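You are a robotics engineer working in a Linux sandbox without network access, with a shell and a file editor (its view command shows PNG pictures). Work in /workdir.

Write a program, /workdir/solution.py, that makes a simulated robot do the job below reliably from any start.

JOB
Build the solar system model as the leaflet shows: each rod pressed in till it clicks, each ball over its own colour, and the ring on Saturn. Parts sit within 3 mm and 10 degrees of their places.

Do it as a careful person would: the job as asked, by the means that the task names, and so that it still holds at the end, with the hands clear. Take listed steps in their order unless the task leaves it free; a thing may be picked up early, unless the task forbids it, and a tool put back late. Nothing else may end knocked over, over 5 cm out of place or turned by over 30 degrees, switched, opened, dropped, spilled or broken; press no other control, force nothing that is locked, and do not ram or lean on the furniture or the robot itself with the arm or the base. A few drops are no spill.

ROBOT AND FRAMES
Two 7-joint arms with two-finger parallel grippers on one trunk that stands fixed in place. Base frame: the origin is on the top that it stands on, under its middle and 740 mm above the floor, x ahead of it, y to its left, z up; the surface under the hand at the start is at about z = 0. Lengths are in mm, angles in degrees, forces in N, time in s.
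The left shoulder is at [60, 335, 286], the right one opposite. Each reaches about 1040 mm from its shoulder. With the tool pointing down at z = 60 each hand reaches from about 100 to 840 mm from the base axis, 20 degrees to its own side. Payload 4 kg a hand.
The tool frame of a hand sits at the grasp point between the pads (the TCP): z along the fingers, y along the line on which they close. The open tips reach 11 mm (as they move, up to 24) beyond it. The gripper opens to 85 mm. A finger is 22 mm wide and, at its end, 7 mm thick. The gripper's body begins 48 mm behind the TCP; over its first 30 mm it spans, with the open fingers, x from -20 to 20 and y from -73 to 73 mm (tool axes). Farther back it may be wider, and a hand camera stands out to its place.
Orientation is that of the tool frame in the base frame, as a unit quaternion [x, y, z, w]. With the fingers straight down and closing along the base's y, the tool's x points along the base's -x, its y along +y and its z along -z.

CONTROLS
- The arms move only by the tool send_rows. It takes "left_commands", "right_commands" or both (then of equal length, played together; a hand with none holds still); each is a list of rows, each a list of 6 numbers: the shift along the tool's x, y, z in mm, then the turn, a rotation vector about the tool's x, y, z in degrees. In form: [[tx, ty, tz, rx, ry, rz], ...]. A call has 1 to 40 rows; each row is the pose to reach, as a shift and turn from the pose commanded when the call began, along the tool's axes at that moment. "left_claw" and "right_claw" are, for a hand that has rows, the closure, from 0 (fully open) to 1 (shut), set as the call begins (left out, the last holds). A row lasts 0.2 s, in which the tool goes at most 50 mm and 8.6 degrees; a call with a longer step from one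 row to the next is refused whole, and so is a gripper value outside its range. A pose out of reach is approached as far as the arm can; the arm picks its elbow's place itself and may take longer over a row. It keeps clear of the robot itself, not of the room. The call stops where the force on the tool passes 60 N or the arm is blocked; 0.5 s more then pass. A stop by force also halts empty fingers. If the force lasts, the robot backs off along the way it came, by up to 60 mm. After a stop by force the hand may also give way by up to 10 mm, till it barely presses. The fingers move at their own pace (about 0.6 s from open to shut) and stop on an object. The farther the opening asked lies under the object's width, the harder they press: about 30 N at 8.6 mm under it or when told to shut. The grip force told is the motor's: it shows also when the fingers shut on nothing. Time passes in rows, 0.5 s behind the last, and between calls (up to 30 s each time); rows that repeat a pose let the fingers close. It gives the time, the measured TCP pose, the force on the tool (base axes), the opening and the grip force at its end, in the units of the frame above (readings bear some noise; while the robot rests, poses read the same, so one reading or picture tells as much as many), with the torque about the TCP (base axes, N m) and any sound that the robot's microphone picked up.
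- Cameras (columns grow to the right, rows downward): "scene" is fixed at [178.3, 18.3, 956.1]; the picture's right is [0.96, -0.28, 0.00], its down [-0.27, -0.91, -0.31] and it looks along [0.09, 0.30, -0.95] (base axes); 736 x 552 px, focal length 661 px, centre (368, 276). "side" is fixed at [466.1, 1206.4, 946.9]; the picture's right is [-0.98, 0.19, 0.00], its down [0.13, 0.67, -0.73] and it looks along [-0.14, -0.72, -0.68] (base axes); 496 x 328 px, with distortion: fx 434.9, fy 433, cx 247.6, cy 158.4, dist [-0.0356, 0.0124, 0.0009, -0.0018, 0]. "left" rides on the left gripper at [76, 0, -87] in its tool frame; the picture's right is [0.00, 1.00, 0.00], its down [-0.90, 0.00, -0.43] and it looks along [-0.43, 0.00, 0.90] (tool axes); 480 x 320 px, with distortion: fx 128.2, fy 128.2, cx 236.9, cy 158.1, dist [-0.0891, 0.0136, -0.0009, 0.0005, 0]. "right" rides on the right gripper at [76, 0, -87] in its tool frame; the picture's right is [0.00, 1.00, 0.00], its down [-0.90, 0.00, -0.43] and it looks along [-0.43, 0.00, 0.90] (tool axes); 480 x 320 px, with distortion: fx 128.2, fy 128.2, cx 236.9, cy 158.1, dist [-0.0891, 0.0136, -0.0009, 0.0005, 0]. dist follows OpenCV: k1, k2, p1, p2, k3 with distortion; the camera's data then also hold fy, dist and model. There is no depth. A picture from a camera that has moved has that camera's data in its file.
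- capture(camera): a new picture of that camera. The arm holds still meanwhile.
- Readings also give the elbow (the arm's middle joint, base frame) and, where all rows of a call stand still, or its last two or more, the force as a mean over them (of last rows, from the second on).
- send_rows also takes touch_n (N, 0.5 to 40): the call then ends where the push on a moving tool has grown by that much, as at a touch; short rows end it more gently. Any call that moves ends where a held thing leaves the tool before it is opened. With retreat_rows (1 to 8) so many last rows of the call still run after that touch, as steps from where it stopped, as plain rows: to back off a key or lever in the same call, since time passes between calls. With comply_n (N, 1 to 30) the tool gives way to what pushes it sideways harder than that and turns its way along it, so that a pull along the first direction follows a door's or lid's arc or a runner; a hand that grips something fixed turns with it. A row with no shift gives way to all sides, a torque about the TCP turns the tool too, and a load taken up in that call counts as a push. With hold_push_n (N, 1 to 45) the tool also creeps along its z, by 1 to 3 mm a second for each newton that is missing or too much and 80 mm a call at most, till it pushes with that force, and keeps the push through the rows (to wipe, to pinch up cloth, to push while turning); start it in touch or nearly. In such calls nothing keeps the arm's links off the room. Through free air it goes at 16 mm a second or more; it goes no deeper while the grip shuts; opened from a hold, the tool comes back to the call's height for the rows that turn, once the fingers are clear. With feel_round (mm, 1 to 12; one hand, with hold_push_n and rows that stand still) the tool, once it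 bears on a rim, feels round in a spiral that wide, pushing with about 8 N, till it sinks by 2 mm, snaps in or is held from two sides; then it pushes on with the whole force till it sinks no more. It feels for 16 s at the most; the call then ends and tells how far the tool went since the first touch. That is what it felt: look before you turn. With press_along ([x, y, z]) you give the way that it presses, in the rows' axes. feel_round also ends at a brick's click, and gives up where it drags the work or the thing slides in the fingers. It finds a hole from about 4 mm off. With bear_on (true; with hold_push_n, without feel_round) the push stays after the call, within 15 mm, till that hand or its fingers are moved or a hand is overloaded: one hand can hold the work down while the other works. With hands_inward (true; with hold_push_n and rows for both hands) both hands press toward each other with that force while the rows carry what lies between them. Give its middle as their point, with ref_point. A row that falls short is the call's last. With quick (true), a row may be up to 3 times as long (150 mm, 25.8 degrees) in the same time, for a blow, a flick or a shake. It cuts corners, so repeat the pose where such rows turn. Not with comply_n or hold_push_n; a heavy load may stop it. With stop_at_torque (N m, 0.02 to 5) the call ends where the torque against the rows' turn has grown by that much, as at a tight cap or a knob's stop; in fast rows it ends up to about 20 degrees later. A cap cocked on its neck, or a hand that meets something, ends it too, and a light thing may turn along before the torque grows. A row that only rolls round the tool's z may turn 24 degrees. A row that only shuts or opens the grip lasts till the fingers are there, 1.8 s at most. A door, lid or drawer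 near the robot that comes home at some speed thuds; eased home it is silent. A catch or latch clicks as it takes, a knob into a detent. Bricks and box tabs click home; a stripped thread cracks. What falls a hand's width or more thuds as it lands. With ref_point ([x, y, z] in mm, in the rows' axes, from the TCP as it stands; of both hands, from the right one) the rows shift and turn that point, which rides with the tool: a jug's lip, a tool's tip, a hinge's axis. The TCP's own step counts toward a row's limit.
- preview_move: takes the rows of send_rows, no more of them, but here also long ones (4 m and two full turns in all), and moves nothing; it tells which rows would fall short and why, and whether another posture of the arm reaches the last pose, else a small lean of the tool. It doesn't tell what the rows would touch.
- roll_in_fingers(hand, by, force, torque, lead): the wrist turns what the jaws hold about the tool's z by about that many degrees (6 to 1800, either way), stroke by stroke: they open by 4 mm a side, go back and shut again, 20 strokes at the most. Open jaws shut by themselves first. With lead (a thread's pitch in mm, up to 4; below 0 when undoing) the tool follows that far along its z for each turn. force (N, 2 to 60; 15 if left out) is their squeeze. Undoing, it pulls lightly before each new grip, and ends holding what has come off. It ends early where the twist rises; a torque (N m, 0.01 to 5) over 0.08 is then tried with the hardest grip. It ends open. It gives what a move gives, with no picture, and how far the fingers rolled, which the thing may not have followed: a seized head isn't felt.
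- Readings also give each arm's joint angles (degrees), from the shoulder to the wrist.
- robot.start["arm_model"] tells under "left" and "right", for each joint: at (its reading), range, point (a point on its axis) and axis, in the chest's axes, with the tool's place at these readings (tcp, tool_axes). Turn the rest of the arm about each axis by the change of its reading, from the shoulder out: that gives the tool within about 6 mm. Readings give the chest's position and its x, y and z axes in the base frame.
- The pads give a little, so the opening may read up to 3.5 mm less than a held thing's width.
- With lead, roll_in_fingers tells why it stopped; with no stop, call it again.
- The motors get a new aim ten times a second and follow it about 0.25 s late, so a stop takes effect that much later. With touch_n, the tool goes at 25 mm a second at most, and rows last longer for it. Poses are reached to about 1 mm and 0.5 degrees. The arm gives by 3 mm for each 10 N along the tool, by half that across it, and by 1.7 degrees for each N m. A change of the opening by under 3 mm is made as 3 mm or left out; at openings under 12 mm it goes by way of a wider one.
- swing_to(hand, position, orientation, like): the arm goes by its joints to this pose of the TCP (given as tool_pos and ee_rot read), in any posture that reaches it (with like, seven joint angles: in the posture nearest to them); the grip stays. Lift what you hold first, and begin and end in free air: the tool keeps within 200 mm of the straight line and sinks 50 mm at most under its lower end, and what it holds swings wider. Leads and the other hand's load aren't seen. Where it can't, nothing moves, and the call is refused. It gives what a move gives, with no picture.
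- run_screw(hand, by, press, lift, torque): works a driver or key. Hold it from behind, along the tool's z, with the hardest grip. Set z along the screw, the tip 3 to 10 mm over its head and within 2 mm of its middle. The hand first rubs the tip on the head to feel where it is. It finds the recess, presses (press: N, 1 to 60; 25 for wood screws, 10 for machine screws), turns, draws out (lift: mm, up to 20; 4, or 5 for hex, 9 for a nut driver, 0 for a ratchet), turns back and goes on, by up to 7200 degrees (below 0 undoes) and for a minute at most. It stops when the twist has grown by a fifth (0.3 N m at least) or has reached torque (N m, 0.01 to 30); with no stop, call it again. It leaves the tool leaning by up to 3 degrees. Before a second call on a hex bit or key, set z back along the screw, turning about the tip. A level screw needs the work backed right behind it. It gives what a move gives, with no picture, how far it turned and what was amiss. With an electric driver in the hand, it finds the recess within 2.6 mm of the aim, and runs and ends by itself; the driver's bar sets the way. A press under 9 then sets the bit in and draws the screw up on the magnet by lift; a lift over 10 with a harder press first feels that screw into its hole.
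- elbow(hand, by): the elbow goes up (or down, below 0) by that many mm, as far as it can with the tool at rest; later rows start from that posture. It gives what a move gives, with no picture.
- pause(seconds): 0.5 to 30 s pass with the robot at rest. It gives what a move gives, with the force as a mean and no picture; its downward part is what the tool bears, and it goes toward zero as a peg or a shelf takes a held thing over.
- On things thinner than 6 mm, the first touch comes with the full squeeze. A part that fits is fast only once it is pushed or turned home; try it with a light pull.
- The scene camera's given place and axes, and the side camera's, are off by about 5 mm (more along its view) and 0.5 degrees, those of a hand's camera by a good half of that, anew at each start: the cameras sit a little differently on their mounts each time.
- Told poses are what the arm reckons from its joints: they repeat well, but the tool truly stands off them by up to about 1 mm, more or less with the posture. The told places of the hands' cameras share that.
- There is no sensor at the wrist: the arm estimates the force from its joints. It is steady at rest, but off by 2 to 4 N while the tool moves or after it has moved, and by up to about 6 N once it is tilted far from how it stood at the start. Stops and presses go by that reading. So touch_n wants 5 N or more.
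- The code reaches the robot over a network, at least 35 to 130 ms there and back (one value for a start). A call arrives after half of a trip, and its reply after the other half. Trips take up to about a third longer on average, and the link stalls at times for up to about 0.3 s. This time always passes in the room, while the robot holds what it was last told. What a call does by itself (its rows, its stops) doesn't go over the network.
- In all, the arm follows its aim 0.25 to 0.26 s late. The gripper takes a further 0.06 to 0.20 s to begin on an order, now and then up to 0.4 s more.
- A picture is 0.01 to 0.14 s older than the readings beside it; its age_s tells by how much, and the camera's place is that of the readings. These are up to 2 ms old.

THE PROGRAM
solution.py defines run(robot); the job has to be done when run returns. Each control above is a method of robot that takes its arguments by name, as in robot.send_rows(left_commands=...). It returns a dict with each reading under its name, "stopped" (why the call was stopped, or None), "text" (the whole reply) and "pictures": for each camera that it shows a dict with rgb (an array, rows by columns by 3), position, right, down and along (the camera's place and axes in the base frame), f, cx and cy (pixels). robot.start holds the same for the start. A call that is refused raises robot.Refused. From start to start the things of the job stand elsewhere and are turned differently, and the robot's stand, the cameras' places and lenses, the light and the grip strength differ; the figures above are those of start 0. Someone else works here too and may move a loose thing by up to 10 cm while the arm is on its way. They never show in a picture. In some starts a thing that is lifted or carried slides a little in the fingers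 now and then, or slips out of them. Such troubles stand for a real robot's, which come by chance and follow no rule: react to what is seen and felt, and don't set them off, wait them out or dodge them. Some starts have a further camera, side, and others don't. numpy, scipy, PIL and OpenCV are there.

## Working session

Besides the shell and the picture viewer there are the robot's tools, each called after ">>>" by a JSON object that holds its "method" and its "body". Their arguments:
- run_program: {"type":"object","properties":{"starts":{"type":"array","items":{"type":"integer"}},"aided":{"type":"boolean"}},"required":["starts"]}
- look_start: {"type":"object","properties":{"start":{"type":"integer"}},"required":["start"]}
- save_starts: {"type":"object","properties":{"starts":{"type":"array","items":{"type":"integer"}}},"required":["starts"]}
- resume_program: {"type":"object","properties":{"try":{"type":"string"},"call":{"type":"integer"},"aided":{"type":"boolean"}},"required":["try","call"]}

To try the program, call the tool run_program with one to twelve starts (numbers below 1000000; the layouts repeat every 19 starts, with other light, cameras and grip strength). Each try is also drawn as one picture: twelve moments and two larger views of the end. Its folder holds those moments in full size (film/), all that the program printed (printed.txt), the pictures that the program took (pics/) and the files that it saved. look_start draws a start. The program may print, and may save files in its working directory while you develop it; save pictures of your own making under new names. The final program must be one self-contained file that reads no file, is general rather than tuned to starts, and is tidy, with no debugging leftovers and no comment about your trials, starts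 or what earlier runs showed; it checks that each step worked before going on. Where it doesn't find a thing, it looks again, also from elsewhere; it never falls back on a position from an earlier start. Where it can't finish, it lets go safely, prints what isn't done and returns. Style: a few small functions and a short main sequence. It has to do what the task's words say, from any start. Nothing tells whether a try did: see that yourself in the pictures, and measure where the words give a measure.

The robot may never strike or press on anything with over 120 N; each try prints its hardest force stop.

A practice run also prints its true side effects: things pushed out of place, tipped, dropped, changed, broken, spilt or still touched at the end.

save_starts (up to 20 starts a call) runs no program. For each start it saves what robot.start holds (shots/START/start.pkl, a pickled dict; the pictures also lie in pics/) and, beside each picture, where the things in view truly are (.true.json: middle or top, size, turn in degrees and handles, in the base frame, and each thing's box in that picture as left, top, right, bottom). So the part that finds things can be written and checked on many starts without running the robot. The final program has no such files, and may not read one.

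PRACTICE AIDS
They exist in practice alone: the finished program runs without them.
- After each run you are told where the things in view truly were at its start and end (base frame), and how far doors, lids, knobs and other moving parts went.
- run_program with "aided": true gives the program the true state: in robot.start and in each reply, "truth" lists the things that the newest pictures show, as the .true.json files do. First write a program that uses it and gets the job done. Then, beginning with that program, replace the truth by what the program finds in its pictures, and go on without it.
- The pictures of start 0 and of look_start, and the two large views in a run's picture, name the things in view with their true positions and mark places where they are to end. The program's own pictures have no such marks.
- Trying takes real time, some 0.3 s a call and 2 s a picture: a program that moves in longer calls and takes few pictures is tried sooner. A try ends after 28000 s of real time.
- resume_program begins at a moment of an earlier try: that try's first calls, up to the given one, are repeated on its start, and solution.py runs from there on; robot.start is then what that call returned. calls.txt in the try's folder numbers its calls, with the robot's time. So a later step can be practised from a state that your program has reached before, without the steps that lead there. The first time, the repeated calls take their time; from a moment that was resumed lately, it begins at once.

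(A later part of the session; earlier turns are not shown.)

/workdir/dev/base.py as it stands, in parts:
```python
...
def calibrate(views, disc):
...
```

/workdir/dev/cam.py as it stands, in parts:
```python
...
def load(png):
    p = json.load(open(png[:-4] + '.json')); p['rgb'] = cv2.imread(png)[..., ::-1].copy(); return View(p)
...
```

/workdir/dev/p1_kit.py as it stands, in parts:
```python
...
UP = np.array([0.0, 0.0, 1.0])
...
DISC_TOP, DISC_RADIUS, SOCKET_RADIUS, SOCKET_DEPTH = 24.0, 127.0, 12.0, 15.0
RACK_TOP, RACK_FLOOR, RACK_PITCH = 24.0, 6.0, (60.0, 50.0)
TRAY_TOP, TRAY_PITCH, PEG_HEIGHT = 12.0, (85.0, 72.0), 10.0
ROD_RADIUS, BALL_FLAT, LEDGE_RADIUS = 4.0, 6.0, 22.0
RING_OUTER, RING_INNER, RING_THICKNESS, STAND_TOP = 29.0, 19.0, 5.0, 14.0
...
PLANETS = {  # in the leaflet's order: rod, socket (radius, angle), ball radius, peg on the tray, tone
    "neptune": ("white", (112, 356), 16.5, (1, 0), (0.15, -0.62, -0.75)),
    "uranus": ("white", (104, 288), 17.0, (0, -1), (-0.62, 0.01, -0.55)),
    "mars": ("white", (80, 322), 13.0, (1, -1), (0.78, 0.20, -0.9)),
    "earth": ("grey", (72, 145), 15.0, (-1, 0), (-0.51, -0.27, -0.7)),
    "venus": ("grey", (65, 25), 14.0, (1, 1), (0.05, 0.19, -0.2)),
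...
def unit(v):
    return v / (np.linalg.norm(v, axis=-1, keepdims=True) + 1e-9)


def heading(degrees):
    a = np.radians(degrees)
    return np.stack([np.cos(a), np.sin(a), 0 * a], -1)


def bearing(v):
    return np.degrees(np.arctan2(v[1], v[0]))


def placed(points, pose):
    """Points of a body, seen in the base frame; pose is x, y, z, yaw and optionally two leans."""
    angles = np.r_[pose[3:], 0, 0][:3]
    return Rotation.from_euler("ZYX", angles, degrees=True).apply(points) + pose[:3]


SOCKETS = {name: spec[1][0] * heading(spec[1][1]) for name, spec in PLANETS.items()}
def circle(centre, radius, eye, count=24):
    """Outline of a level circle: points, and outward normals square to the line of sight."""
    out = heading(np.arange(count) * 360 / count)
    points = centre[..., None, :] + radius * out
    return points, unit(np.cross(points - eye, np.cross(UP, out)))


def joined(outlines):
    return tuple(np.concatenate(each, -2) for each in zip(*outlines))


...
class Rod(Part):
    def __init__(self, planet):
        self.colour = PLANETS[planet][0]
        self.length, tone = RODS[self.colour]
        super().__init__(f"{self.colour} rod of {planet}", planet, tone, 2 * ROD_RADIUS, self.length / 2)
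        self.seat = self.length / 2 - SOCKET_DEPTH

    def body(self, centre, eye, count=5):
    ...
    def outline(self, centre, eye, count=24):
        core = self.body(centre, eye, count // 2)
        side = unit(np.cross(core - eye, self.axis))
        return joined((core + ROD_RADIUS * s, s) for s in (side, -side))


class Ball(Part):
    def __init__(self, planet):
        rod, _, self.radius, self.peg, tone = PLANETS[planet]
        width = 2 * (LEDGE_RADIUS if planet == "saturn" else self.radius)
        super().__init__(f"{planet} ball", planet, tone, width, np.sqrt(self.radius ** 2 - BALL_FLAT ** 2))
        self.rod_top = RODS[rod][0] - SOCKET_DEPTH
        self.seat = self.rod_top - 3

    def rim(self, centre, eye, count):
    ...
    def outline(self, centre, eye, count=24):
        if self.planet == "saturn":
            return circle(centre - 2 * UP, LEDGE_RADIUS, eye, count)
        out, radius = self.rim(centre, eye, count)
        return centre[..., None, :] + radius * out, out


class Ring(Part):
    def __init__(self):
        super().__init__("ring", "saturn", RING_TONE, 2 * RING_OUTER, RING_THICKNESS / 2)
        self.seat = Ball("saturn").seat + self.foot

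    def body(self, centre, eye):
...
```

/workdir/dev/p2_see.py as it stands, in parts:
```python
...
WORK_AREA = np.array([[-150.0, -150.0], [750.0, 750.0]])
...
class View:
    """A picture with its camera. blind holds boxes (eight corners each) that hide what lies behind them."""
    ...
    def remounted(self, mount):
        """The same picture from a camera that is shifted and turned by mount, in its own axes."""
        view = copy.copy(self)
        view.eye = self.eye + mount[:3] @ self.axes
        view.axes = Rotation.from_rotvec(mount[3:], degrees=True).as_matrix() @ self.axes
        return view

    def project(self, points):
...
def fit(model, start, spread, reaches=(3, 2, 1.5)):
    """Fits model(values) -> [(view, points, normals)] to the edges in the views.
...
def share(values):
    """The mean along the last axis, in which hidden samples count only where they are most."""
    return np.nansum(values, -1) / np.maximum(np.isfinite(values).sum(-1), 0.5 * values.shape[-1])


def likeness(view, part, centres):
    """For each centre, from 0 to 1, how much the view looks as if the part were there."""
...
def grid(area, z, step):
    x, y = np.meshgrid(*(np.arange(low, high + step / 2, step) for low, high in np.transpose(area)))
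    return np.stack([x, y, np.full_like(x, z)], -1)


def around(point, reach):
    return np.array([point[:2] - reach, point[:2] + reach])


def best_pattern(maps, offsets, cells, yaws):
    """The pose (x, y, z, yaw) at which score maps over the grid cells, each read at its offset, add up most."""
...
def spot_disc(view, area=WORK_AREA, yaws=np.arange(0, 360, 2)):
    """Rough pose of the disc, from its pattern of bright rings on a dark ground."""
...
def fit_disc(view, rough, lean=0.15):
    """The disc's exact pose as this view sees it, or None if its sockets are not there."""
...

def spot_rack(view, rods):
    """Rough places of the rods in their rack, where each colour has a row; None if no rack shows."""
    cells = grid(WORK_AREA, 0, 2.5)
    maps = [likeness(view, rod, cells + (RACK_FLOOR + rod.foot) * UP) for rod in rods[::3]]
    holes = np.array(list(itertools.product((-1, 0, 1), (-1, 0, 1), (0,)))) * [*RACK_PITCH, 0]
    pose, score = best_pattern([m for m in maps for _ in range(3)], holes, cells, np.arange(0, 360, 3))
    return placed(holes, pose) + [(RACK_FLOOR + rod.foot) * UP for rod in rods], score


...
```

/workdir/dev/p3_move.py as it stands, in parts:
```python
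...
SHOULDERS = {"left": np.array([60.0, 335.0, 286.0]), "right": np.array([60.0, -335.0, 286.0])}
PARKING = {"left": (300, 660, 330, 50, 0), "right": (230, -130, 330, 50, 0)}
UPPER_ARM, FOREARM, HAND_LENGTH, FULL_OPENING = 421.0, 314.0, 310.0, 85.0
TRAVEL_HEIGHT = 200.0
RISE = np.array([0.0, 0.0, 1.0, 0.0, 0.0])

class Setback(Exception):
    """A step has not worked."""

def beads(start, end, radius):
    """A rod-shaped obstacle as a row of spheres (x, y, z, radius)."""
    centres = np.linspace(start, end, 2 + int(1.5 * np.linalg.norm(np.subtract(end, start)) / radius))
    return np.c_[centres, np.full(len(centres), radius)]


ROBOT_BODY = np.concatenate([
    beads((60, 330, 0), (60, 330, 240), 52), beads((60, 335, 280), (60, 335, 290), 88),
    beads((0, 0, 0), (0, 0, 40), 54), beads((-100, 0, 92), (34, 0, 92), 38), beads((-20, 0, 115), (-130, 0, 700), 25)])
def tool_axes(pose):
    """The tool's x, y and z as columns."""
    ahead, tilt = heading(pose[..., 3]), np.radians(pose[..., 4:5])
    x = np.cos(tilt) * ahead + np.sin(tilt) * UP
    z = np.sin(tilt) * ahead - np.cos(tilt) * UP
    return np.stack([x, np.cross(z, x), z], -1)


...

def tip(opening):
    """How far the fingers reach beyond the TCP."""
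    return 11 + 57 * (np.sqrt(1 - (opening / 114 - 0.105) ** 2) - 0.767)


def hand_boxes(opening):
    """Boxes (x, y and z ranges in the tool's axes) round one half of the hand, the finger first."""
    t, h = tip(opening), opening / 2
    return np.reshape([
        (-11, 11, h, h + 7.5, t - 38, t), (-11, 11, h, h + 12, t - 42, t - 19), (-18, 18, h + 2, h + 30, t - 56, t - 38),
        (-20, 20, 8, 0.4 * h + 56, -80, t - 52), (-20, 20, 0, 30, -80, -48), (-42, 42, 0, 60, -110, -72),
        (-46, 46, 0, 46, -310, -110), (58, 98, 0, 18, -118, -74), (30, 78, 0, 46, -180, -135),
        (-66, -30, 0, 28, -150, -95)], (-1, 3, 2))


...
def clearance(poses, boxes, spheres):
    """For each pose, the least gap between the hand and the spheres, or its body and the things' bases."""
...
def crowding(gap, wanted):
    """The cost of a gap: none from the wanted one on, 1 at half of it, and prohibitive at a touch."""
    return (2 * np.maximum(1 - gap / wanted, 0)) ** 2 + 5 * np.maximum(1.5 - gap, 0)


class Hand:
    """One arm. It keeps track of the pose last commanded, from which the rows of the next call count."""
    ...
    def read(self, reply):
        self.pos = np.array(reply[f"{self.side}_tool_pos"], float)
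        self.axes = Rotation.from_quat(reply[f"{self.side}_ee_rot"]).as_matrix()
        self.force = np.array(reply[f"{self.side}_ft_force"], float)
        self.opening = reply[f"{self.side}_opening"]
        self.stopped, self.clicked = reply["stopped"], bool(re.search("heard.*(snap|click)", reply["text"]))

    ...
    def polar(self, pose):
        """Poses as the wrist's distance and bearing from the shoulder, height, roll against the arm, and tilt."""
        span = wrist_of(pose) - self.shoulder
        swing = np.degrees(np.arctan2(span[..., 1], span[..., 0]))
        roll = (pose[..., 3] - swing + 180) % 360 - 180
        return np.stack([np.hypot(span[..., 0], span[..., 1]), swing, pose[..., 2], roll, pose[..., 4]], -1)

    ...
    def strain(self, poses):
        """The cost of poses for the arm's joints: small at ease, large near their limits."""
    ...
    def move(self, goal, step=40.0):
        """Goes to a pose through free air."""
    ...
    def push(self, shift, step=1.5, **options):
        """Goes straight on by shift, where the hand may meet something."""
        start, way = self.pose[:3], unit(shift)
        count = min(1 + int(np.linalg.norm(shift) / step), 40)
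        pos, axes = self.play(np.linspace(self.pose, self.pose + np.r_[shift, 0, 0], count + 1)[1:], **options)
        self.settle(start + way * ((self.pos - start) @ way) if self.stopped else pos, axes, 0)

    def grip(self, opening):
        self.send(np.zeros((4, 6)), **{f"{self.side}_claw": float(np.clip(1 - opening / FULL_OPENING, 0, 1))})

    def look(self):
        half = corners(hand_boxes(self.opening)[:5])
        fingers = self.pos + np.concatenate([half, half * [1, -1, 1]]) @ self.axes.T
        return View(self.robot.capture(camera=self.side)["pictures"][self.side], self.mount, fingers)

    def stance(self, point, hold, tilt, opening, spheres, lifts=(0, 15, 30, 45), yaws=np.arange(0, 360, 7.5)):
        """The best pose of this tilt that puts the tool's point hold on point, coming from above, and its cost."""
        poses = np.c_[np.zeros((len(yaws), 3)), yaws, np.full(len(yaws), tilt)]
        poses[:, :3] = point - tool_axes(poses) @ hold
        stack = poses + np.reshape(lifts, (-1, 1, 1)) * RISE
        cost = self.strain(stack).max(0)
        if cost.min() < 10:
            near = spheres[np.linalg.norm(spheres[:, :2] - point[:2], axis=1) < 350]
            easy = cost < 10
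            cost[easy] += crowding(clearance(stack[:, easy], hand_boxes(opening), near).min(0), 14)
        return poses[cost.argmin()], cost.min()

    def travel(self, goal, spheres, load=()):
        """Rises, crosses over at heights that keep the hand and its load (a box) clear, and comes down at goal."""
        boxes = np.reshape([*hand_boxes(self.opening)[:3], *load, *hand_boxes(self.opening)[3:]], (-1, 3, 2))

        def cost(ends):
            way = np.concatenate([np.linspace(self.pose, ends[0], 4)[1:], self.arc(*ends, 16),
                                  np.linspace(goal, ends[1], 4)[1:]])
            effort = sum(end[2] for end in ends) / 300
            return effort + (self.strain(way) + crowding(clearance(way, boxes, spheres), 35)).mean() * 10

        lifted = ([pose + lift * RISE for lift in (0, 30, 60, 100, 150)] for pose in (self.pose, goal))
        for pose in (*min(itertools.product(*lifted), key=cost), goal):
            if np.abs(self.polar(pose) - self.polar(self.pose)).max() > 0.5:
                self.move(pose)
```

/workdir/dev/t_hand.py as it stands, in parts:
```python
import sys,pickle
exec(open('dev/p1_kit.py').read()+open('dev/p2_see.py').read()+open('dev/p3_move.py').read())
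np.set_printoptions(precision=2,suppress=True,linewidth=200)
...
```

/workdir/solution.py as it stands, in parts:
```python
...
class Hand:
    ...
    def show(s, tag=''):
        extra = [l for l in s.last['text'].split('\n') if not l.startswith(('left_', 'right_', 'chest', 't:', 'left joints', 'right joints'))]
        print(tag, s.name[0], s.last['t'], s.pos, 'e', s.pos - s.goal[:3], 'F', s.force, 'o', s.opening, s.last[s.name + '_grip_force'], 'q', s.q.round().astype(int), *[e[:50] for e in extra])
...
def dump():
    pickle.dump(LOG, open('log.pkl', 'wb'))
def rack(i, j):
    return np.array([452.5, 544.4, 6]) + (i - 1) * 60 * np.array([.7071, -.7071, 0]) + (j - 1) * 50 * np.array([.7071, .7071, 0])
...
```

View /workdir/tmp/m1.png

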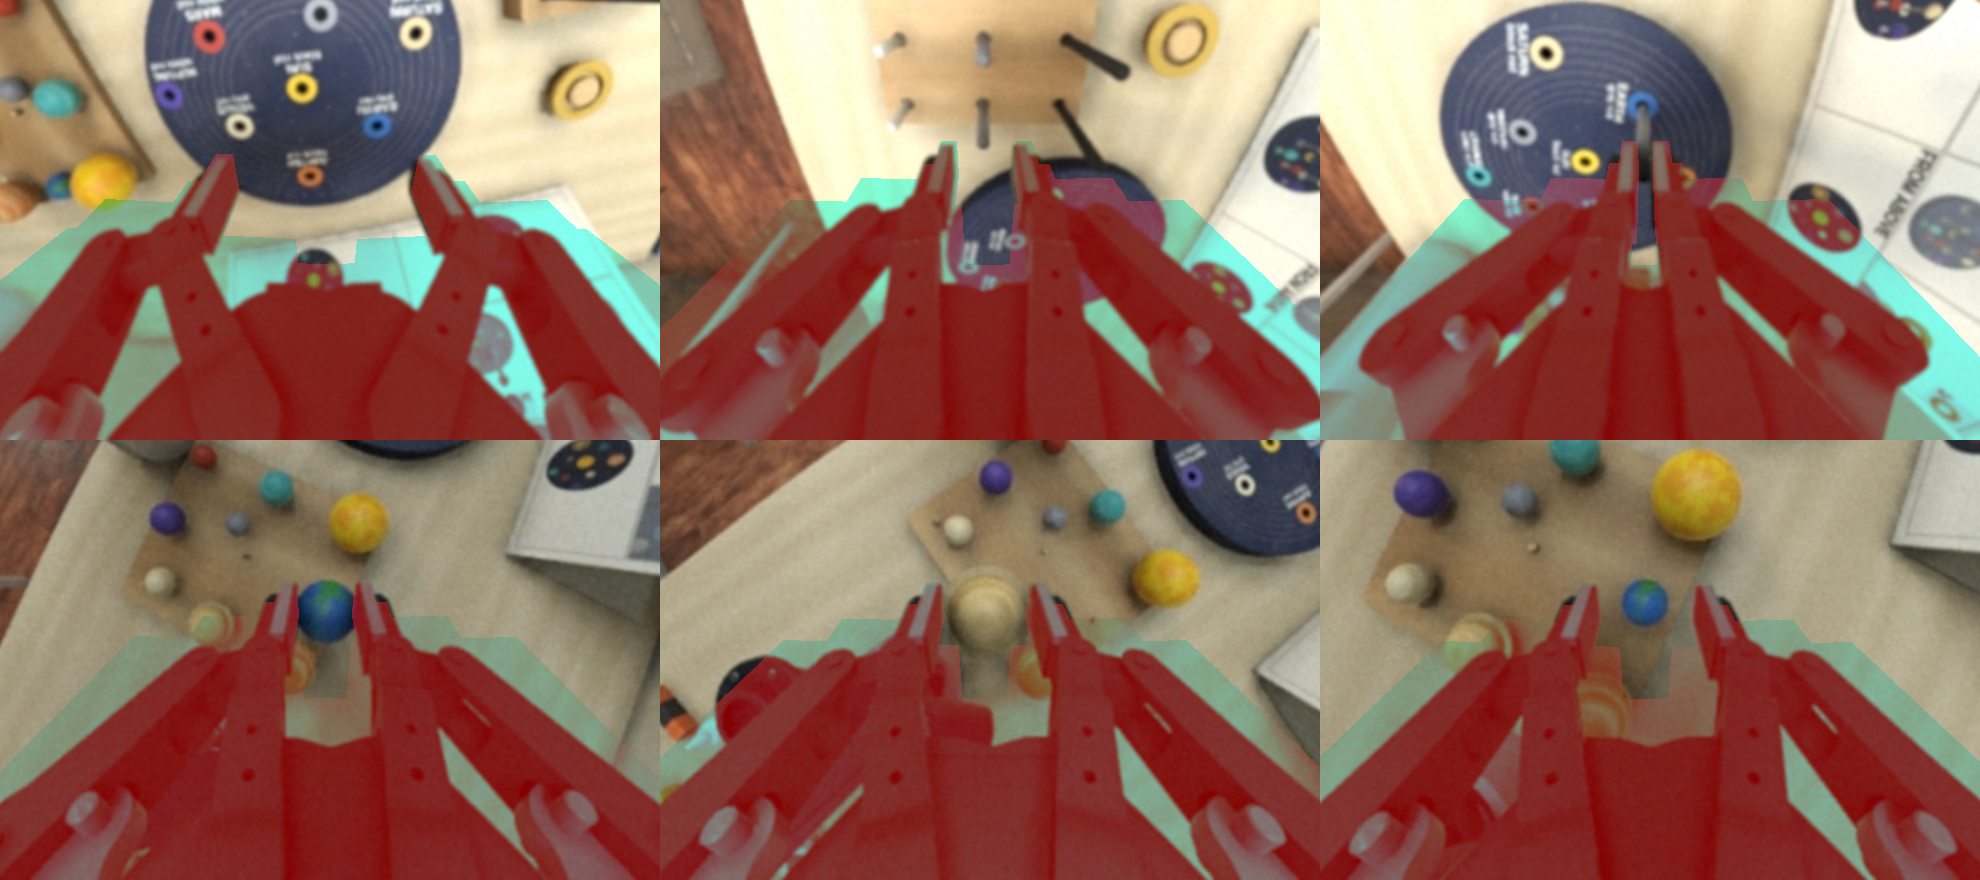

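```bash
cd /workdir && sed -i 's/(-11, 11, h, h + 12, t - 42, t - 19)/(-11, 11, h, h + 12, t - 42, t - 14)/' dev/p3_move.py && python3 - <<'E'
import re
s=open('dev/p2_see.py').read()
s=s[:s.index('def spot_rack')]+'''def calibrate(views, discs):
    """The camera's mount, and the disc's pose, with which several views agree on the disc; and their misfit."""
    sockets = list(SOCKETS.values())
    seen = [view.project(placed(sockets, disc)) for view, disc in zip(views, discs)]

    def misfit(v):
        true = placed(sockets, [v[6], v[7], DISC_TOP, v[8]])
        gaps = [view.remounted(v[:6]).project(true) - pixels for view, pixels in zip(views, seen)]
        return np.r_[np.ravel(gaps), 0.03 * v[:3], 0.3 * v[3:6]]

    best = least_squares(misfit, np.r_[np.zeros(6), discs[-1][[0, 1, 3]]])
    return best.x[:6], np.insert(best.x[6:], 2, DISC_TOP), best.fun.std()


def lattice(pitch):
    return np.array(list(itertools.product((-1, 0, 1), (-1, 0, 1), (0,)))) * [*pitch, 0]


def outside(cells, taken):
    """Which cells lie outside all the circles (x, y, radius) that are taken."""
    taken = np.reshape(taken, (-1, 3))
    return (np.linalg.norm(cells[..., None, :2] - taken[:, :2], axis=-1) > taken[:, 2]).all(-1)


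def spot_rack(view, rods, taken):
    """Rough places of the rods in their rack, where each colour has a row, and the score of that guess."""
    cells = grid(WORK_AREA, 0, 2.5)
    maps = [likeness(view, rod, cells + (RACK_FLOOR + rod.foot) * UP) * outside(cells, taken) for rod in rods[::3]]
    pose, score = best_pattern([m for m in maps for _ in range(3)], lattice(RACK_PITCH), cells, np.arange(0, 360, 3))
    return placed(lattice(RACK_PITCH), pose) + [(RACK_FLOOR + rod.foot) * UP for rod in rods], score


def spot(views, part, area, floors, taken=(), step=2.0):
    """The likeliest place of the part within the area, resting on one of the floors, and its score."""
    cells = np.concatenate([grid(area, floor + part.foot, step).reshape(-1, 3) for floor in floors])
    score = np.mean([likeness(view, part, cells) for view in views], 0)
    score[score > 0] *= outside(cells[score > 0], taken)
    return cells[score.argmax()], score.max()


def fit_part(views, part, rough, spread):
    """The part's exact middle, and the share of its outline that edges support."""
    middle, support = fit(lambda p: [(view, *part.outline(p, view.eye, 64)) for view in views], rough, spread)
    return middle, share(support)


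def fit_pegs(balls):
    """The tray's pegs, from the balls, most of which sit on theirs."""
    layout, seen = np.array([[*ball.peg, 0] for ball in balls]) * [*TRAY_PITCH, 0], np.array([b.pos for b in balls])
    guesses = ([*np.median(seen - placed(layout, [0, 0, 0, yaw]), 0)[:2], TRAY_TOP, yaw] for yaw in range(360))
    pose = min(guesses, key=lambda pose: np.sqrt(np.linalg.norm((placed(layout, pose) - seen)[:, :2], axis=1)).sum())
    return placed(lattice(TRAY_PITCH), pose)
'''
open('dev/p2_see.py','w').write(s)
E
cat > dev/p4_job.py <<'E'

# ---------------------------------------------------------------- knowing where things are

class Bench:
    """The hands, and what is known about the things on the table."""
    def __init__(self, robot):
        self.robot, self.hands = robot, [Hand(robot, side) for side in SHOULDERS]
        self.rods, self.balls, self.ring = [Rod(p) for p in PLANETS], [Ball(p) for p in PLANETS], Ring()
        self.parts = [*self.rods, *self.balls, self.ring]
        self.disc, self.pegs, self.scene_mount = None, [], np.zeros(6)

    def goal(self, part):
        return placed(SOCKETS[part.planet], self.disc) + part.seat * UP

    def set_disc(self, pose):
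        self.disc = np.r_[pose[:2], DISC_TOP, pose[3]]
        for part in self.parts:
            if part.done:
                part.pos = self.goal(part)

    def obstacles(self, *without):
        known = [part.spheres() for part in self.parts if part.pos is not None and part not in without]
        return np.concatenate([ROBOT_BODY, *known, *(beads(peg, peg + (PEG_HEIGHT - 3) * UP, 3) for peg in self.pegs)])

    def taken(self, part):
        """Circles in which this part cannot lie, since other things do."""
        return [(*other.pos[:2], 0.4 * (other.width + part.width))
                for other in self.parts if other is not part and other.pos is not None and not other.done]

    def park(self, hand):
        hand.travel(np.array(PARKING[hand.side], float), self.obstacles())

    def overview(self):
        for hand in self.hands:
            self.park(hand)
        return View(self.robot.capture(camera="scene")["pictures"]["scene"], self.scene_mount)


def calibrate_hand(bench, hand):
    """Looks at the disc from several sides to learn how the hand's camera truly sits."""
    views, discs = [], []
    for turn in (110, 35, -35, -110, 0):
        ahead = bearing(bench.disc[:3] - hand.shoulder) + turn
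        stances = [hand.stance(bench.disc[:3], [-10, 0, 130], tilt, FULL_OPENING, bench.obstacles(), [0],
                               ahead + np.arange(-70, 71, 10)) for tilt in range(-20, 41, 10)]
    return views, discs
E
python3 - <<'E'
import os; os.chdir('/workdir')
import pickle
exec(open('dev/p1_kit.py').read()+open('dev/p2_see.py').read()+open('dev/p3_move.py').read())
np.set_printoptions(precision=1,suppress=True,linewidth=200)
class R: start=pickle.load(open('shots/0/start.pkl','rb'))
for side in SHOULDERS:
    h=Hand(R,side); print(side,h.pose,h.polar(h.pose))
    for c in ([313,282,150],[365,369,150]):
      for tilt in (-20,0,20,35):
        yaws=bearing(np.array(c)-h.shoulder)+np.arange(-135,136,30)
        P=np.c_[np.tile(c,(len(yaws),1)),yaws,np.full(len(yaws),tilt)]
        print(c,tilt,h.strain(P))
E
```

```text
left [398.9 507.2 289.1 180.    0. ] [380.1  26.9 289.1 153.1   0. ]
[313, 282, 150] -20 [4.3 0.1 0.  0.  0.  0.  0.  0.  0.1 4.3]
[313, 282, 150] 0 [0.3 0.2 0.1 0.  0.  0.  0.  0.1 0.2 0.3]
[313, 282, 150] 20 [ 0.6  0.2  0.2  4.1 25.1 25.1  4.1  0.2  0.2  0.6]
[313, 282, 150] 35 [  3.    0.3   0.2  29.7 140.5 140.5  29.7   0.2   0.3   3. ]
[365, 369, 150] -20 [0.2 0.1 0.1 0.  0.  0.  0.  0.1 0.1 0.2]
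[365, 369, 150] 0 [0.3 0.2 0.1 0.  0.  0.  0.  0.1 0.2 0.3]
[365, 369, 150] 20 [0.4 0.2 0.1 0.1 1.9 1.9 0.1 0.1 0.2 0.4]
[365, 369, 150] 35 [ 1.9  0.3  0.2  4.9 75.4 75.4  4.9  0.2  0.3  1.9]
right [375.5  21.  346.1 180.    0. ] [475.7  48.5 346.1 131.5   0. ]
[313, 282, 150] -20 [ 0.3  0.1  3.6 46.8 86.9 86.9 46.8  3.6  0.1  0.3]
[313, 282, 150] 0 [0.3 0.2 0.1 0.  0.  0.  0.  0.1 0.2 0.3]
[313, 282, 150] 20 [47.   3.7  0.1  0.   0.   0.   0.   0.1  3.7 47. ]
[313, 282, 150] 35 [145.6  23.9   0.1   0.1   0.    0.    0.1   0.1  23.9 145.6]
[365, 369, 150] -20 [  2.1  39.6 136.4 262.1 350.2 350.2 262.1 136.4  39.6   2.1]
[365, 369, 150] 0 [75.5 75.4 75.3 75.2 75.2 75.2 75.2 75.3 75.4 75.5]
[365, 369, 150] 20 [262.4 136.5  39.6   1.8   0.    0.    1.8  39.6 136.5 262.4]
[365, 369, 150] 35 [458.5 198.7  25.8   0.1   0.    0.    0.1  25.8 198.7 458.5]
```

```bash
cd /workdir && python3 - <<'E'
s=open('dev/p1_kit.py').read()
s=s.replace('''def joined(outlines):''','''def beads(start, end, radius):
    """A rod-shaped obstacle as a row of spheres (x, y, z, radius)."""
    centres = np.linspace(start, end, 2 + int(1.5 * np.linalg.norm(np.subtract(end, start)) / radius))
    return np.c_[centres, np.full(len(centres), radius)]


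def joined(outlines):''')
s=s.replace('''        self.seat = self.length / 2 - SOCKET_DEPTH
''','''        self.seat, self.entry, self.tilts = self.foot - SOCKET_DEPTH, SOCKET_DEPTH, (0, -7, 7, -14, 14, -20, -26, -33)

    def spheres(self):
        return beads(self.pos - self.foot * self.axis, self.pos + (self.foot - 2) * self.axis, ROD_RADIUS + 0.5)
''')
s=s.replace('''        self.seat = self.rod_top - 3
''','''        self.seat, self.entry, self.tilts = self.rod_top - 3, self.foot + 3, (35, 30, 40, 25, 45, 18, 52, 10, 0)

    def spheres(self):
        return np.array([[*self.pos, self.width / 2]])
''')
s=s.replace('''        self.seat = Ball("saturn").seat + self.foot
''','''        self.seat, self.entry, self.tilts = Ball("saturn").seat + self.foot, 18.0, (15, 8, 22, 0, 30, -10, 40, -20)

    def spheres(self):
        return np.c_[circle(self.pos, RING_OUTER - 4, UP)[0], np.full(24, 4.5)]
''')
open('dev/p1_kit.py','w').write(s)
s=open('dev/p3_move.py').read()
s=s[:s.index('def beads')]+s[s.index('ROBOT_BODY'):]
s=s.replace('''def tip(opening):''','''def poses_at(point, hold, tilts):
    """Poses of all yaws and these tilts in which hold, a point in the tool's axes, lies on point."""
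    poses = np.array([(0, 0, 0, yaw, tilt) for tilt in tilts for yaw in np.arange(0, 360, 7.5)])
    poses[:, :3] = point - tool_axes(poses) @ hold
    return poses


def tip(opening):''')
s=s[:s.index('    def stance')]+'''    def rate(self, poses, opening, spheres, margin=14, lifts=(0, 15, 30, 45)):
        """The cost of coming down to each of the poses, from the arm's joints and what stands near."""
        stack = poses + np.reshape(lifts, (-1, 1, 1)) * RISE
        cost = self.strain(stack).max(0)
        easy = cost < 10
        cost[easy] += crowding(clearance(stack[:, easy], hand_boxes(opening), spheres).min(0), margin)
        return cost

'''+s[s.index('    def travel'):]
s=s.replace("TRAVEL_HEIGHT = 200.0\n","")
open('dev/p3_move.py','w').write(s)
E
cat > dev/p4_job.py <<'E'

# ---------------------------------------------------------------- knowing where things are

FLOORS = (0.0, TRAY_TOP, DISC_TOP)
LOOKOUTS = (("right", (120, 60, 260, 100, 15)), ("right", (290, 240, 280, 60, 15)),
            ("left", (420, 470, 280, 20, 0)), ("left", (330, 620, 280, 50, 0)))


class Bench:
    """The hands, and what is known about the things on the table."""
    def __init__(self, robot):
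        self.robot, self.hands = robot, {side: Hand(robot, side) for side in SHOULDERS}
        self.rods, self.balls = [Rod(p) for p in PLANETS], [Ball(p) for p in PLANETS]
        self.parts = [*self.rods, *self.balls, Ring()]
        self.disc, self.rack, self.pegs, self.scene_mount = None, None, [], np.zeros(6)

    def goal(self, part):
        return placed(SOCKETS[part.planet], self.disc) + part.seat * UP

    def set_disc(self, pose):
        self.disc = np.r_[pose[:2], DISC_TOP, pose[3]]
        for part in self.parts:
            if part.done:
                part.pos = self.goal(part)

    def obstacles(self, *without):
        known = [part.spheres() for part in self.parts if part.pos is not None and part not in without]
        return np.concatenate([ROBOT_BODY, *known, *(beads(peg, peg + (PEG_HEIGHT - 3) * UP, 3) for peg in self.pegs)])

    def taken(self, part):
        """Circles in which this part cannot lie, since other things do."""
        return [(*other.pos[:2], 0.4 * (other.width + part.width))
                for other in self.parts if other is not part and other.pos is not None and not other.done]

    def park(self, *hands):
        for hand in hands:
            hand.travel(np.array(PARKING[hand.side], float), self.obstacles())

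    def use(self, hand):
        """Takes the other hand out of this one's way."""
        self.park(*(other for other in self.hands.values() if other is not hand))
        return hand

    def overviews(self):
        """Views of the table: from the fixed camera, then from the hands at several places."""
        self.park(*self.hands.values())
        yield View(self.robot.capture(camera="scene")["pictures"]["scene"], self.scene_mount)
        for side, pose in LOOKOUTS:
            self.use(self.hands[side]).travel(np.array(pose, float), self.obstacles())
            yield self.hands[side].look()


def disc_in(view, guess=None, lean=0.6):
    """The disc's pose in this view, near the guess or else anywhere; None if it does not show."""
    pose = None if guess is None else fit_disc(view, guess, lean)
    return fit_disc(view, spot_disc(view), lean) if pose is None else pose


def find_disc(bench):
    for view in bench.overviews():
        pose = disc_in(view)
        if pose is not None:
            return bench.set_disc(pose)
    raise Setback("the disc is nowhere to be seen")


def find_parts(bench, view):
    """Notes the parts that have no known place yet and show in this view, the plainest first."""
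    busy = [(*bench.disc[:2], DISC_RADIUS)]
    if bench.rack is None:
        places, score = spot_rack(view, bench.rods, busy)
        if score > 0.4:
            bench.rack = places[4]
            for rod, place in zip(bench.rods, places):
                rod.pos = place
    busy += [] if bench.rack is None else [(*bench.rack[:2], 95)]
    missing = [part for part in bench.parts if part.pos is None and not isinstance(part, Rod)]
    guesses = {part: spot([view], part, WORK_AREA, [TRAY_TOP], busy + bench.taken(part), 2.5) for part in missing}
    while guesses:
        part = max(guesses, key=lambda p: guesses[p][1])
        place, score = guesses.pop(part)
        if not outside(place, bench.taken(part)):
            guesses[part] = spot([view], part, WORK_AREA, [TRAY_TOP], busy + bench.taken(part), 2.5)
        elif score > 0.5:
            part.pos = place


def survey(bench):
    for view in bench.overviews():
        find_parts(bench, view)
        if all(part.pos is not None for part in bench.parts):
            break


def calibrate_hand(bench, hand):
    """Looks at the disc from several sides to learn how the hand's camera truly sits."""
    poses = poses_at(bench.disc[:3], [5, 0, 135], range(-15, 46, 15))
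    poses = poses[hand.rate(poses, hand.opening, bench.obstacles(), 45, [0]) < 0.8]
    chosen = [poses[0]]
    while len(chosen) < 5:
        chosen.append(max(poses, key=lambda p: min(np.linalg.norm(tool_axes(p) - tool_axes(c)) for c in chosen)))
    views, discs, hand.mount = [], [], np.zeros(6)
    for pose in sorted(chosen, key=lambda p: -hand.polar(p)[3]):
        bench.use(hand).travel(pose, bench.obstacles())
        view = hand.look()
        disc = fit_disc(view, spot_disc(view, around(bench.disc, 130)), 0.6)
        if disc is not None:
            views.append(view), discs.append(disc), bench.set_disc(disc)
    if len(views) < 3:
        raise Setback(f"the {hand.side} camera does not see the disc")
    mount, disc, misfit = calibrate(views, discs)
    if misfit > 0.5:
        raise Setback("the disc moved while it was measured")
    hand.mount = mount
    bench.set_disc(disc)


def align_overview(bench):
    """Corrects the fixed camera, and the places taken from it, by the disc as the hands have measured it."""
    view = next(bench.overviews())
    seen = disc_in(view)
    if seen is not None and np.linalg.norm(bench.disc[:2] - seen[:2]) < 25:
        shift = np.r_[bench.disc[:2] - seen[:2], 0]
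        bench.scene_mount[:3] += view.axes @ shift
        for part in bench.parts:
            part.pos = None if part.pos is None else part.pos + shift
    if all(ball.pos is not None for ball in bench.balls):
        bench.pegs = fit_pegs(bench.balls)


# ---------------------------------------------------------------- handling the parts

def open_for(part):
    return min(max(part.width + 14, 28), FULL_OPENING)


def hold_for(part, tilt):
    """Where the part's middle is to sit in the tool's axes: deep in the pads, with the tips clear of the floor."""
    sin, cos = np.sin(np.radians(tilt)), np.cos(np.radians(tilt))
    if isinstance(part, Rod):
        return np.array([0, 0, tip(part.width) - 14]) - 0.18 * part.length * np.array([sin, 0, -cos])
    room = (STAND_TOP + part.foot - 3 if isinstance(part, Ring) else part.foot) - 1.5
    aside = -6 * sin
    return np.array([aside, 0, tip(part.width) - min((room - 11 * abs(sin) - aside * sin) / cos, 15)])


def best_pose(hand, point, hold, tilt, opening, spheres):
    poses = poses_at(point, hold, [tilt])
    cost = hand.rate(poses, opening, spheres)
    return poses[cost.argmin()], cost.min()


def plan_grasp(bench, part, hands):
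    """The hand and the pose that suit both taking the part and setting it in its place."""
    spheres, best = bench.obstacles(part), (8.0, None, None)
    for rank, tilt in enumerate(part.tilts):
        hold = hold_for(part, tilt)
        for hand in hands:
            if 0.15 * rank < best[0]:
                grasp, taking = best_pose(hand, part.pos, hold, tilt, open_for(part), spheres)
                setting = best_pose(hand, bench.goal(part), hold, tilt, open_for(part), spheres)[1]
                best = min(best, (0.15 * rank + taking + setting, hand, grasp), key=lambda option: option[0])
    if best[1] is None:
        raise Setback("no hand can get at it")
    return best[1:]


def measure(bench, hand, part, grasp):
    """Looks at the part from either side and from above its grasp, and notes its exact place."""
    views, spheres, across = [], bench.obstacles(), tool_axes(grasp)[:, 1]
    for side in (-1, 1, 0):
        poses = np.array([grasp + np.r_[side * away * across, 0, 0] + lift * RISE
                          for lift in (45, 65, 85, 105) for away in (70, 50)])
        cost = hand.rate(poses, hand.opening, spheres, 25, [0]) + np.arange(len(poses)) * 0.05
        if cost.min() < 3 or side == 0:
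            hand.travel(poses[cost.argmin()], spheres)
            views.append(hand.look())
    floors = [RACK_FLOOR] if isinstance(part, Rod) else [STAND_TOP] if isinstance(part, Ring) else FLOORS
    rough, score = spot(views, part, around(part.pos, 16), floors, bench.taken(part), 1.5)
    place, support = fit_part(views, part, rough, [3, 3, 0.3])
    if score < 0.3 or support < 0.3:
        raise Setback("it is not where it was")
    part.pos = place


def take(bench, part):
    """Picks the part up; gives the hand, and where the part's lowest point sits in the tool's axes."""
    hand, grasp = plan_grasp(bench, part, bench.hands.values())
    bench.use(hand).grip(open_for(part))
    measure(bench, hand, part, grasp)
    _, grasp = plan_grasp(bench, part, [hand])
    hand.travel(grasp + 45 * RISE, bench.obstacles())
    hand.push(grasp[:3] + 4 * UP - hand.pose[:3], step=4, touch_n=8)
    if hand.stopped:
        raise Setback("the fingers met something on the way down")
    hand.move(grasp, step=2)
    hand.grip(0)
    hold = (part.pos - part.foot * UP - hand.pos) @ hand.axes * [1, 0, 1]
    if abs(hand.opening - part.width + 0.5) > 2.5:
        raise Setback("the fingers did not close on it")
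    hand.move(hand.pose + 30 * RISE, step=10)
    return hand, hold


def carry(bench, hand, part, hold):
    """Brings the held part over its place, as the hand's camera sees that; gives the pose that would seat it."""
    middle = hold + part.foot * UP @ hand.aim
    load = np.c_[np.minimum(hold, middle - part.width / 2), np.maximum(hold, middle + part.width / 2)]
    for _ in range(3):
        goal, spheres = bench.goal(part), bench.obstacles(part)
        others = bench.obstacles(*(other for other in bench.parts if other.planet == part.planet))
        seat, cost = best_pose(hand, goal - part.foot * UP, hold, hand.pose[4], open_for(part), others)
        if cost > 8:
            raise Setback("its place is out of reach")
        hand.travel(seat + (part.entry + 22) * RISE, spheres, [load])
        view = hand.look()
        disc = disc_in(view, bench.disc, 0.15)
        if disc is None:
            raise Setback("the disc is not in view")
        bench.set_disc(disc)
        if np.linalg.norm(bench.goal(part) - goal) < 5:
            break
    shift = bench.goal(part) - goal
    if not isinstance(part, Rod):
        expected = hand.pos + hand.axes @ middle
        seen, support = fit_part([view], part, expected, [2, 2, 1])
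        shift -= (seen - expected) * [1, 1, 0]
    return seat + np.r_[shift, 0, 0]


def lower_in(hand, part, seat):
    """Lowers the part till it touches; where that is too early, tries again a little to one side."""
    pitch = 1.3 if isinstance(part, Rod) else 2.5
    ahead, across = heading(seat[3]), heading(seat[3] + 90)
    for x, y in ((0, 0), (1, 0), (-1, 0), (0, 1), (0, -1), (2, 0), (-2, 0), (1, 1), (-1, -1), (1, -1), (-1, 1), (0, 0)):
        above = seat + np.r_[pitch * (x * ahead + y * across), 0, 0] + (part.entry + 5) * RISE
        hand.move(above, step=8)
        hand.push(-(part.entry + 9) * UP, touch_n=5.5)
        if hand.stopped and 3 < hand.pos[2] - seat[2] < part.entry - 3:
            hand.push((seat[2] - 1 - hand.pose[2]) * UP, touch_n=9)
        if hand.pos[2] - seat[2] < part.entry / 2:
            return
        hand.push((above[2] - hand.pose[2]) * UP, step=4)
    raise Setback("it does not go in")


def press_home(bench, hand, rod):
    """Presses on the rod's top with shut fingers, harder step by step, till it clicks."""
    top, spheres = bench.goal(rod) + rod.foot * UP, bench.obstacles(rod)
    poses = poses_at(top, [0, 0, tip(0)], (0, -5, -10, -15, -20, -25))
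    cost = hand.rate(poses, 0, spheres, lifts=[-15, 0, 20]) + np.abs(poses[:, 4]) / 15
    cost += np.abs(hand.polar(poses)[:, 3] - hand.polar(hand.pose)[3]) / 400
    pose = poses[cost.argmin()]
    hand.move(hand.pose + max(pose[2] + 14 - hand.pose[2], 0) * RISE, step=15)
    hand.grip(0)
    hand.travel(pose + 10 * RISE, spheres)
    idle, fingers = hand.force[2], hand.aim[:, 2]
    down = unit(-UP - fingers[2] * fingers)
    hand.push(-10 * UP, step=2)
    for _ in range(12):
        if hand.clicked or hand.stopped or hand.force[2] - idle > 48:
            break
        hand.push(2.5 * down, step=1.3)
    clicked, sunk = hand.clicked, pose[2] - hand.pos[2]
    hand.push(pose[:3] + 12 * UP - hand.pose[:3], step=6)
    if not clicked:
        raise Setback("it did not click")


def install(bench, part):
    hand, hold = take(bench, part)
    seat = carry(bench, hand, part, hold)
    lower_in(hand, part, seat)
    hand.grip(open_for(part))
    part.pos = bench.goal(part)
    if isinstance(part, Rod):
        press_home(bench, hand, part)
    else:
        hand.move(hand.pose + 45 * RISE, step=15)
    part.done = True


def run(robot):
    bench = Bench(robot)
    find_disc(bench)
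    survey(bench)
    for hand in bench.hands.values():
        calibrate_hand(bench, hand)
    align_overview(bench)
    for part in bench.parts:
        try:
            install(bench, part)
        except Setback as setback:
            print(f"Not done: {part.name}: {setback}")
            return
    bench.park(*bench.hands.values())
E
cat > dev/log.py <<'E'


# ======================= development logging (not part of the final program)
import pickle, time, traceback, functools
np.set_printoptions(precision=1, suppress=True, linewidth=200)
DEV = dict(t=0, truth=None, n=0, views=[], bench=None, part=None, calls=0)
def say(*a): print(f"[{DEV['calls']} {DEV['t']:.0f}]", *a, flush=True)
def true_of(part, near=None):
    T = DEV['truth'] or []
    key = 'planet ring' if part.name == 'ring' else {'white': 'short rod', 'grey': 'medium rod', 'black': 'long rod'}[part.colour] if isinstance(part, Rod) else part.name
    c = [t for t in T if t['name'] == key]
    near = part.pos if near is None else near
    if not c or near is None: return None
    t = min(c, key=lambda t: np.linalg.norm(np.array(t['centre']) - near))
    return (np.array(t['centre']) - near, t['tilt']) if np.linalg.norm(np.array(t['centre']) - near) < 40 or not isinstance(part, Rod) else None
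class Spy:
    def __init__(s, robot): s.r = robot; s.start = robot.start
    def __getattr__(s, name):
        def call(**kw):
            r = getattr(s.r, name)(**kw); DEV['calls'] += 1
            DEV['t'] = r.get('t', DEV['t'])
            if name == 'capture':
                DEV['truth'] = r.get('truth'); DEV['pic'] = r['pictures'][kw['camera']]
            extra = [l for l in r['text'].split('\n') if l and not l.startswith(('left_', 'right_', 'chest', 't:', 'left joints', 'right joints', 'truth')) and 'force on the tool changed' not in l]
            if extra and name != 'capture': say('   !', ' | '.join(e[:160] for e in extra))
            return r
        return call
def wrap(owner, name, after, before=None):
    f = owner[name] if isinstance(owner, dict) else getattr(owner, name)
    def g(*a, **k):
        if before: before(*a, **k)
        r = f(*a, **k); after(r, *a, **k); return r
    owner.__setitem__(name, g) if isinstance(owner, dict) else setattr(owner, name, g)
G = globals()
def _look(v, h):
    b = DEV['bench']
    DEV['views'].append(dict(call=DEV['calls'], hand=h.side, pos=h.pos, R=h.axes, opening=h.opening, mount=h.mount.copy(), pic=DEV['pic'], truth=DEV['truth'],
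        part=DEV['part'] and DEV['part'].name, stage=DEV.get('stage'), disc=b.disc, hold=DEV.get('hold'), parts={p.name: (p.pos, p.axis, p.done) for p in b.parts}))
wrap(Hand, 'look', _look)
wrap(Bench, '__init__', lambda r, b, *a: DEV.update(bench=b))
def stage(name): return lambda *a, **k: DEV.update(stage=name)
wrap(G, 'calibrate', lambda r, *a: say('calib', np.round(r[0], 2).tolist(), r[1], f'{r[2]:.2f}', len(a[0])))
wrap(G, 'spot', lambda r, v, p, *a, **k: DEV.update(score=r[1]))
wrap(G, 'fit_part', lambda r, v, p, rough, *a: say(f'   fit {len(v)}v score {DEV["score"]:.2f} sup {r[1]:.2f}', r[0], 'moved', r[0] - rough, 'true', true_of(p, r[0])))
wrap(G, 'fit_disc', lambda r, v, rough, *a: DEV.get('stage') == 'carry' and say('   disc', None if r is None else (r[:4] - rough[:4]).round(1)))
wrap(G, 'align_overview', lambda r, b: say('aligned', b.scene_mount[:3], {p.name[:3]: true_of(p) and true_of(p)[0][:2].round().tolist() for p in b.parts[8:]}))
wrap(G, 'install', lambda *a: None, lambda b, p: (DEV.update(part=p), say('==', p.name)))
wrap(G, 'measure', lambda *a: None, stage('measure'))
wrap(G, 'take', lambda r, *a: (DEV.update(hold=r[1]), say('   took', r[0].side, r[0].pose, 'open', r[0].opening)))
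wrap(G, 'carry', lambda r, *a: say('   seat', r), stage('carry'))
def _push(r, h, shift, **k):
    if DEV.get('stage') == 'lower' and 'touch_n' in k: DEV['hops'].append(f"{h.pos[2] - DEV['seat'][2]:.1f}{'' if h.stopped else 'n'}")
    if DEV.get('stage') == 'press': DEV['hops'].append(f"{h.pos[2] - DEV['seat'][2]:.1f}/{h.force[2]:.0f}")
wrap(Hand, 'push', _push)
wrap(G, 'lower_in', lambda *a: None, lambda h, p, s, *a: DEV.update(stage='lower', hops=[], seat=s))
_li = lower_in
def lower_in(*a):
    try: return _li(*a)
    finally: say('   hops', *DEV['hops']); DEV['stage'] = 'after'
_ph = press_home
def press_home(b, h, rod):
    DEV.update(stage='press', hops=[], seat=b.goal(rod) + (rod.foot + tip(0)) * UP)
    try: return _ph(b, h, rod)
    finally: say('   press', h.pose[3:], *DEV['hops']); DEV['stage'] = 'after'
_run = run
def run(robot):
    t0 = time.time()
    try: _run(Spy(robot))
    except Exception: traceback.print_exc(); print(traceback.format_exc())
    finally:
        pickle.dump(DEV['views'], open('log.pkl', 'wb')); say('end', f'{time.time() - t0:.0f} s real, cpu {time.process_time():.0f}')
E
cat > dev/mk.sh <<'E'
#!/bin/sh
cd /workdir; cat dev/p1_kit.py dev/p2_see.py dev/p3_move.py dev/p4_job.py > dev/final.py
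cat dev/final.py $@ > solution.py; python3 -c "import ast;ast.parse(open('solution.py').read())"; wc -l dev/final.py
E
chmod +x dev/mk.sh; dev/mk.sh dev/log.py
cat > dev/t_scene.py <<'E'
import sys,pickle,json,glob,time
exec(open('dev/final.py').read())
np.set_printoptions(precision=1,suppress=True,linewidth=200)
for i in (map(int,sys.argv[1:]) if sys.argv[1:] else range(19)):
    s=pickle.load(open(f'shots/{i}/start.pkl','rb')); T={t['name']:t for f in glob.glob(f'shots/{i}/pics/*.true.json') for t in json.load(open(f))['things']}
    class R: start=s
    b=Bench(R); v=View(s['pictures']['scene']); t0=time.time()
    b.set_disc(disc_in(v)); off=b.disc[:2]-T['orbit disc']['centre'][:2]
    find_parts(b,v); out=f"{i} {off} rack {None if b.rack is None else b.rack[:2]-[452.5,544.4]-off}"
    for p in b.parts[9:]:
        e=np.nan if p.pos is None else np.linalg.norm(p.pos[:2]-T['planet ring' if p.name=='ring' else p.name]['centre'][:2]-off)
        out+='' if e<6 else f' {p.name}!{e:.0f}'
    t1=time.time()
    try:
        b.pegs=fit_pegs(b.balls); out+=f' peg {b.pegs[4,:2]-off-[106,148]}\n   '
        for p in b.parts:
            h,g=plan_grasp(b,p,b.hands.values()); out+=f' {h.side[0]}{g[3]:.0f}/{g[4]:.0f}'; p.done=True; p.pos=b.goal(p)
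    except Exception as e: out+=f' FAIL {e!r}'
    print(out,f'{t1-t0:.1f} {time.time()-t1:.1f}',flush=True)
E
python3 dev/t_scene.py
```

```text
834 dev/final.py
0 [11.7  2.3] rack [ 0.8 -1.7] peg [0.6 0.7]
    l82/-14 l82/-14 l75/-14 l0/0 l8/0 l338/0 l15/0 l22/0 l22/0 r105/35 r38/30 r120/40 r60/30 r150/30 r82/35 r180/30 r142/35 r68/35 l8/15 13.4 1.8
1 [-12.7  -7.8] rack [-2.3  0.9] peg [ 2.7 -1. ]
    l82/-7 l165/-20 l75/-14 l0/0 l8/0 l82/-7 l15/0 l22/0 l22/0 r158/35 r120/30 r105/35 l218/30 r165/35 r98/35 r225/35 r180/35 r75/35 l8/15 11.6 1.9
2 [-1.1 -0.4] rack [1.1 3.5] venus ball!605 ring!nan peg [-0.9  0.9]
    l82/-14 l165/-20 l75/-14 l0/0 l82/-7 l82/-7 l15/0 l22/0 l22/0 r90/35 r105/30 r90/35 r68/25 l15/35 r158/30 r225/30 r165/35 r75/35 FAIL TypeError("unsupported operand type(s) for -: 'NoneType' and 'float'") 12.6 1.9
3 [-0.9  9.7] rack [-1.6  3.4] neptune ball!6 venus ball!604 ring!nan peg [-1.2 -1.1]
    l82/-7 l82/-14 l82/-7 l0/0 l8/0 l338/0 l22/0 l22/0 l22/0 r90/35 r105/30 r105/35 r75/30 l15/35 r165/35 r225/35 r158/35 r75/35 FAIL TypeError("unsupported operand type(s) for -: 'NoneType' and 'float'") 12.2 2.5
4 [-2.3 -0.8] rack [-0.2 -1.1] peg [ 1.3 -0.4]
    l82/-7 l82/-14 l75/-14 l0/0 l8/0 l338/0 l15/0 l22/0 l22/0 r90/25 r105/30 r112/35 r60/30 r195/35 r165/30 r225/30 r158/35 r75/35 l15/15 16.7 2.7
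5 [-7.8  3.2] rack [ 0.3 -0.1] peg [0.1 0.5]
    l82/-14 l165/-20 l75/-14 l0/0 l82/-7 l82/-7 l22/0 l22/0 l22/0 r105/35 r105/30 r105/35 r75/30 r150/25 r202/35 r225/35 r172/35 r75/35 l15/15 17.4 2.4
6 [-2.9 12.2] rack [-2.1 -4.1] saturn ball!nan FAIL ValueError('setting an array element with a sequence. The requested array has an inhomogeneous shape after 1 dimensions. The detected shape was (9,) + inhomogeneous part.') 19.3 0.0
7 [ 7.8 -1. ] rack [-0.3 -0.9] peg [0.5 0.6]
    l82/-14 l82/-14 l75/-14 l0/0 l8/0 l338/0 l15/0 l22/0 l22/0 r172/40 r120/30 r82/35 r60/30 r105/30 r120/30 r225/35 r150/35 r68/35 l8/15 17.8 2.5
8 [-2.   5.7] rack [-0.5 -2.6] peg [ 4.4 -0.2]
    l82/-14 l82/-14 l75/-14 l0/0 l82/-7 l82/-7 l15/0 l22/0 l22/0 r90/30 r105/30 r98/40 r68/30 r158/35 r165/30 r225/30 r150/35 r75/35 l15/15 14.7 2.9
9 [-4.4 -8.3] rack [ 1.9 -1.1] peg [0.8 2.7]
    l82/-7 l75/-20 l75/-14 l0/0 l8/0 l82/-7 l15/0 l22/0 l22/0 r90/25 r105/30 r128/35 r68/25 r195/35 r165/30 r225/35 r172/35 r75/35 l8/15 17.2 3.3
10 [-11.6  -3. ] rack [-3.4  1.1] saturn ball!6 peg [ 4. -4.]
    l82/-14 l82/-14 l75/-14 l0/0 l8/0 l338/0 l15/0 l22/0 l22/0 r98/35 r105/30 r112/35 r0/10 r158/35 r105/35 r225/35 r172/35 r75/35 l15/15 18.0 2.3
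11 [ 6.9 -1.4] rack [0.6 2. ] peg [0.5 0.1]
    l82/-14 l82/-14 l75/-14 l0/0 l82/-7 l338/0 l15/0 l22/0 l22/0 r82/25 r112/30 r90/35 r68/30 r105/30 r142/35 r225/30 r142/35 r68/35 l8/15 15.2 2.6
12 [-2.1  2.1] rack [-5.4  1. ] peg [ 1.9 -2.5]
    l82/-14 l165/-20 l75/-20 l0/0 l82/-7 l82/-7 l22/0 l22/0 l22/0 r90/35 r105/35 r82/35 r68/30 r150/30 r202/35 r225/30 r158/35 r75/35 l15/15 16.7 2.8
13 [-4.8 -7.5] rack [-0.2 -1.9] peg [1.2 0.5]
    l82/-14 l82/-14 l75/-14 l0/0 l82/-7 l82/-7 l15/0 l22/0 l22/0 r98/35 r105/30 r120/35 r68/25 r158/35 r172/35 r225/30 r172/35 r75/35 l8/15 17.2 2.6
14 [ 3.1 -0. ] rack [-0.6  0.6] peg [1.7 1.9]
    l82/-7 l82/-7 l82/-7 l0/0 l8/0 l338/0 l15/0 l22/0 l22/0 r158/35 r105/30 r82/35 r68/30 r135/30 r172/35 r225/30 r150/35 r68/35 l8/15 16.9 2.1
15 [-12.1  -0.8] rack [-0.4  3.9] peg [ 1.9 -1.2]
    l82/-14 l165/-20 l75/-14 l0/0 l8/0 l82/-7 l22/0 l22/0 l22/0 r105/35 r45/25 r90/35 l218/30 r135/25 r172/30 r225/35 r180/35 r75/35 l15/15 18.1 3.0
16 [5.4 2. ] rack [2.1 1.1] saturn ball!279 peg [0.  1.7]
    l82/-14 l75/-20 l75/-14 l0/0 l8/0 l82/-7 l15/0 l22/0 l22/0 r150/35 r120/30 r82/35 r60/35 r142/35 r90/35 l172/35 r150/35 r68/35 l8/15 19.1 2.1
17 [1.2 4.4] rack [-1.2 -1.3] peg [ 2.7 -1.4]
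    l82/-14 l82/-14 l75/-14 l0/0 l8/0 l338/0 l15/0 l22/0 l22/0 r90/30 r105/30 r90/40 r60/30 r158/35 r150/35 r225/35 r150/35 r75/35 l15/15 18.6 3.6
18 [1.1 0.6] rack [-3.6 -5. ] peg [-0.3  1.4]
    l82/-7 l82/-14 l75/-14 l0/0 l8/0 l338/0 l15/0 l22/0 l22/0 r82/25 r105/30 r105/35 r60/30 r105/35 r112/30 r225/30 r158/35 r75/35 l8/15 19.8 2.5
```

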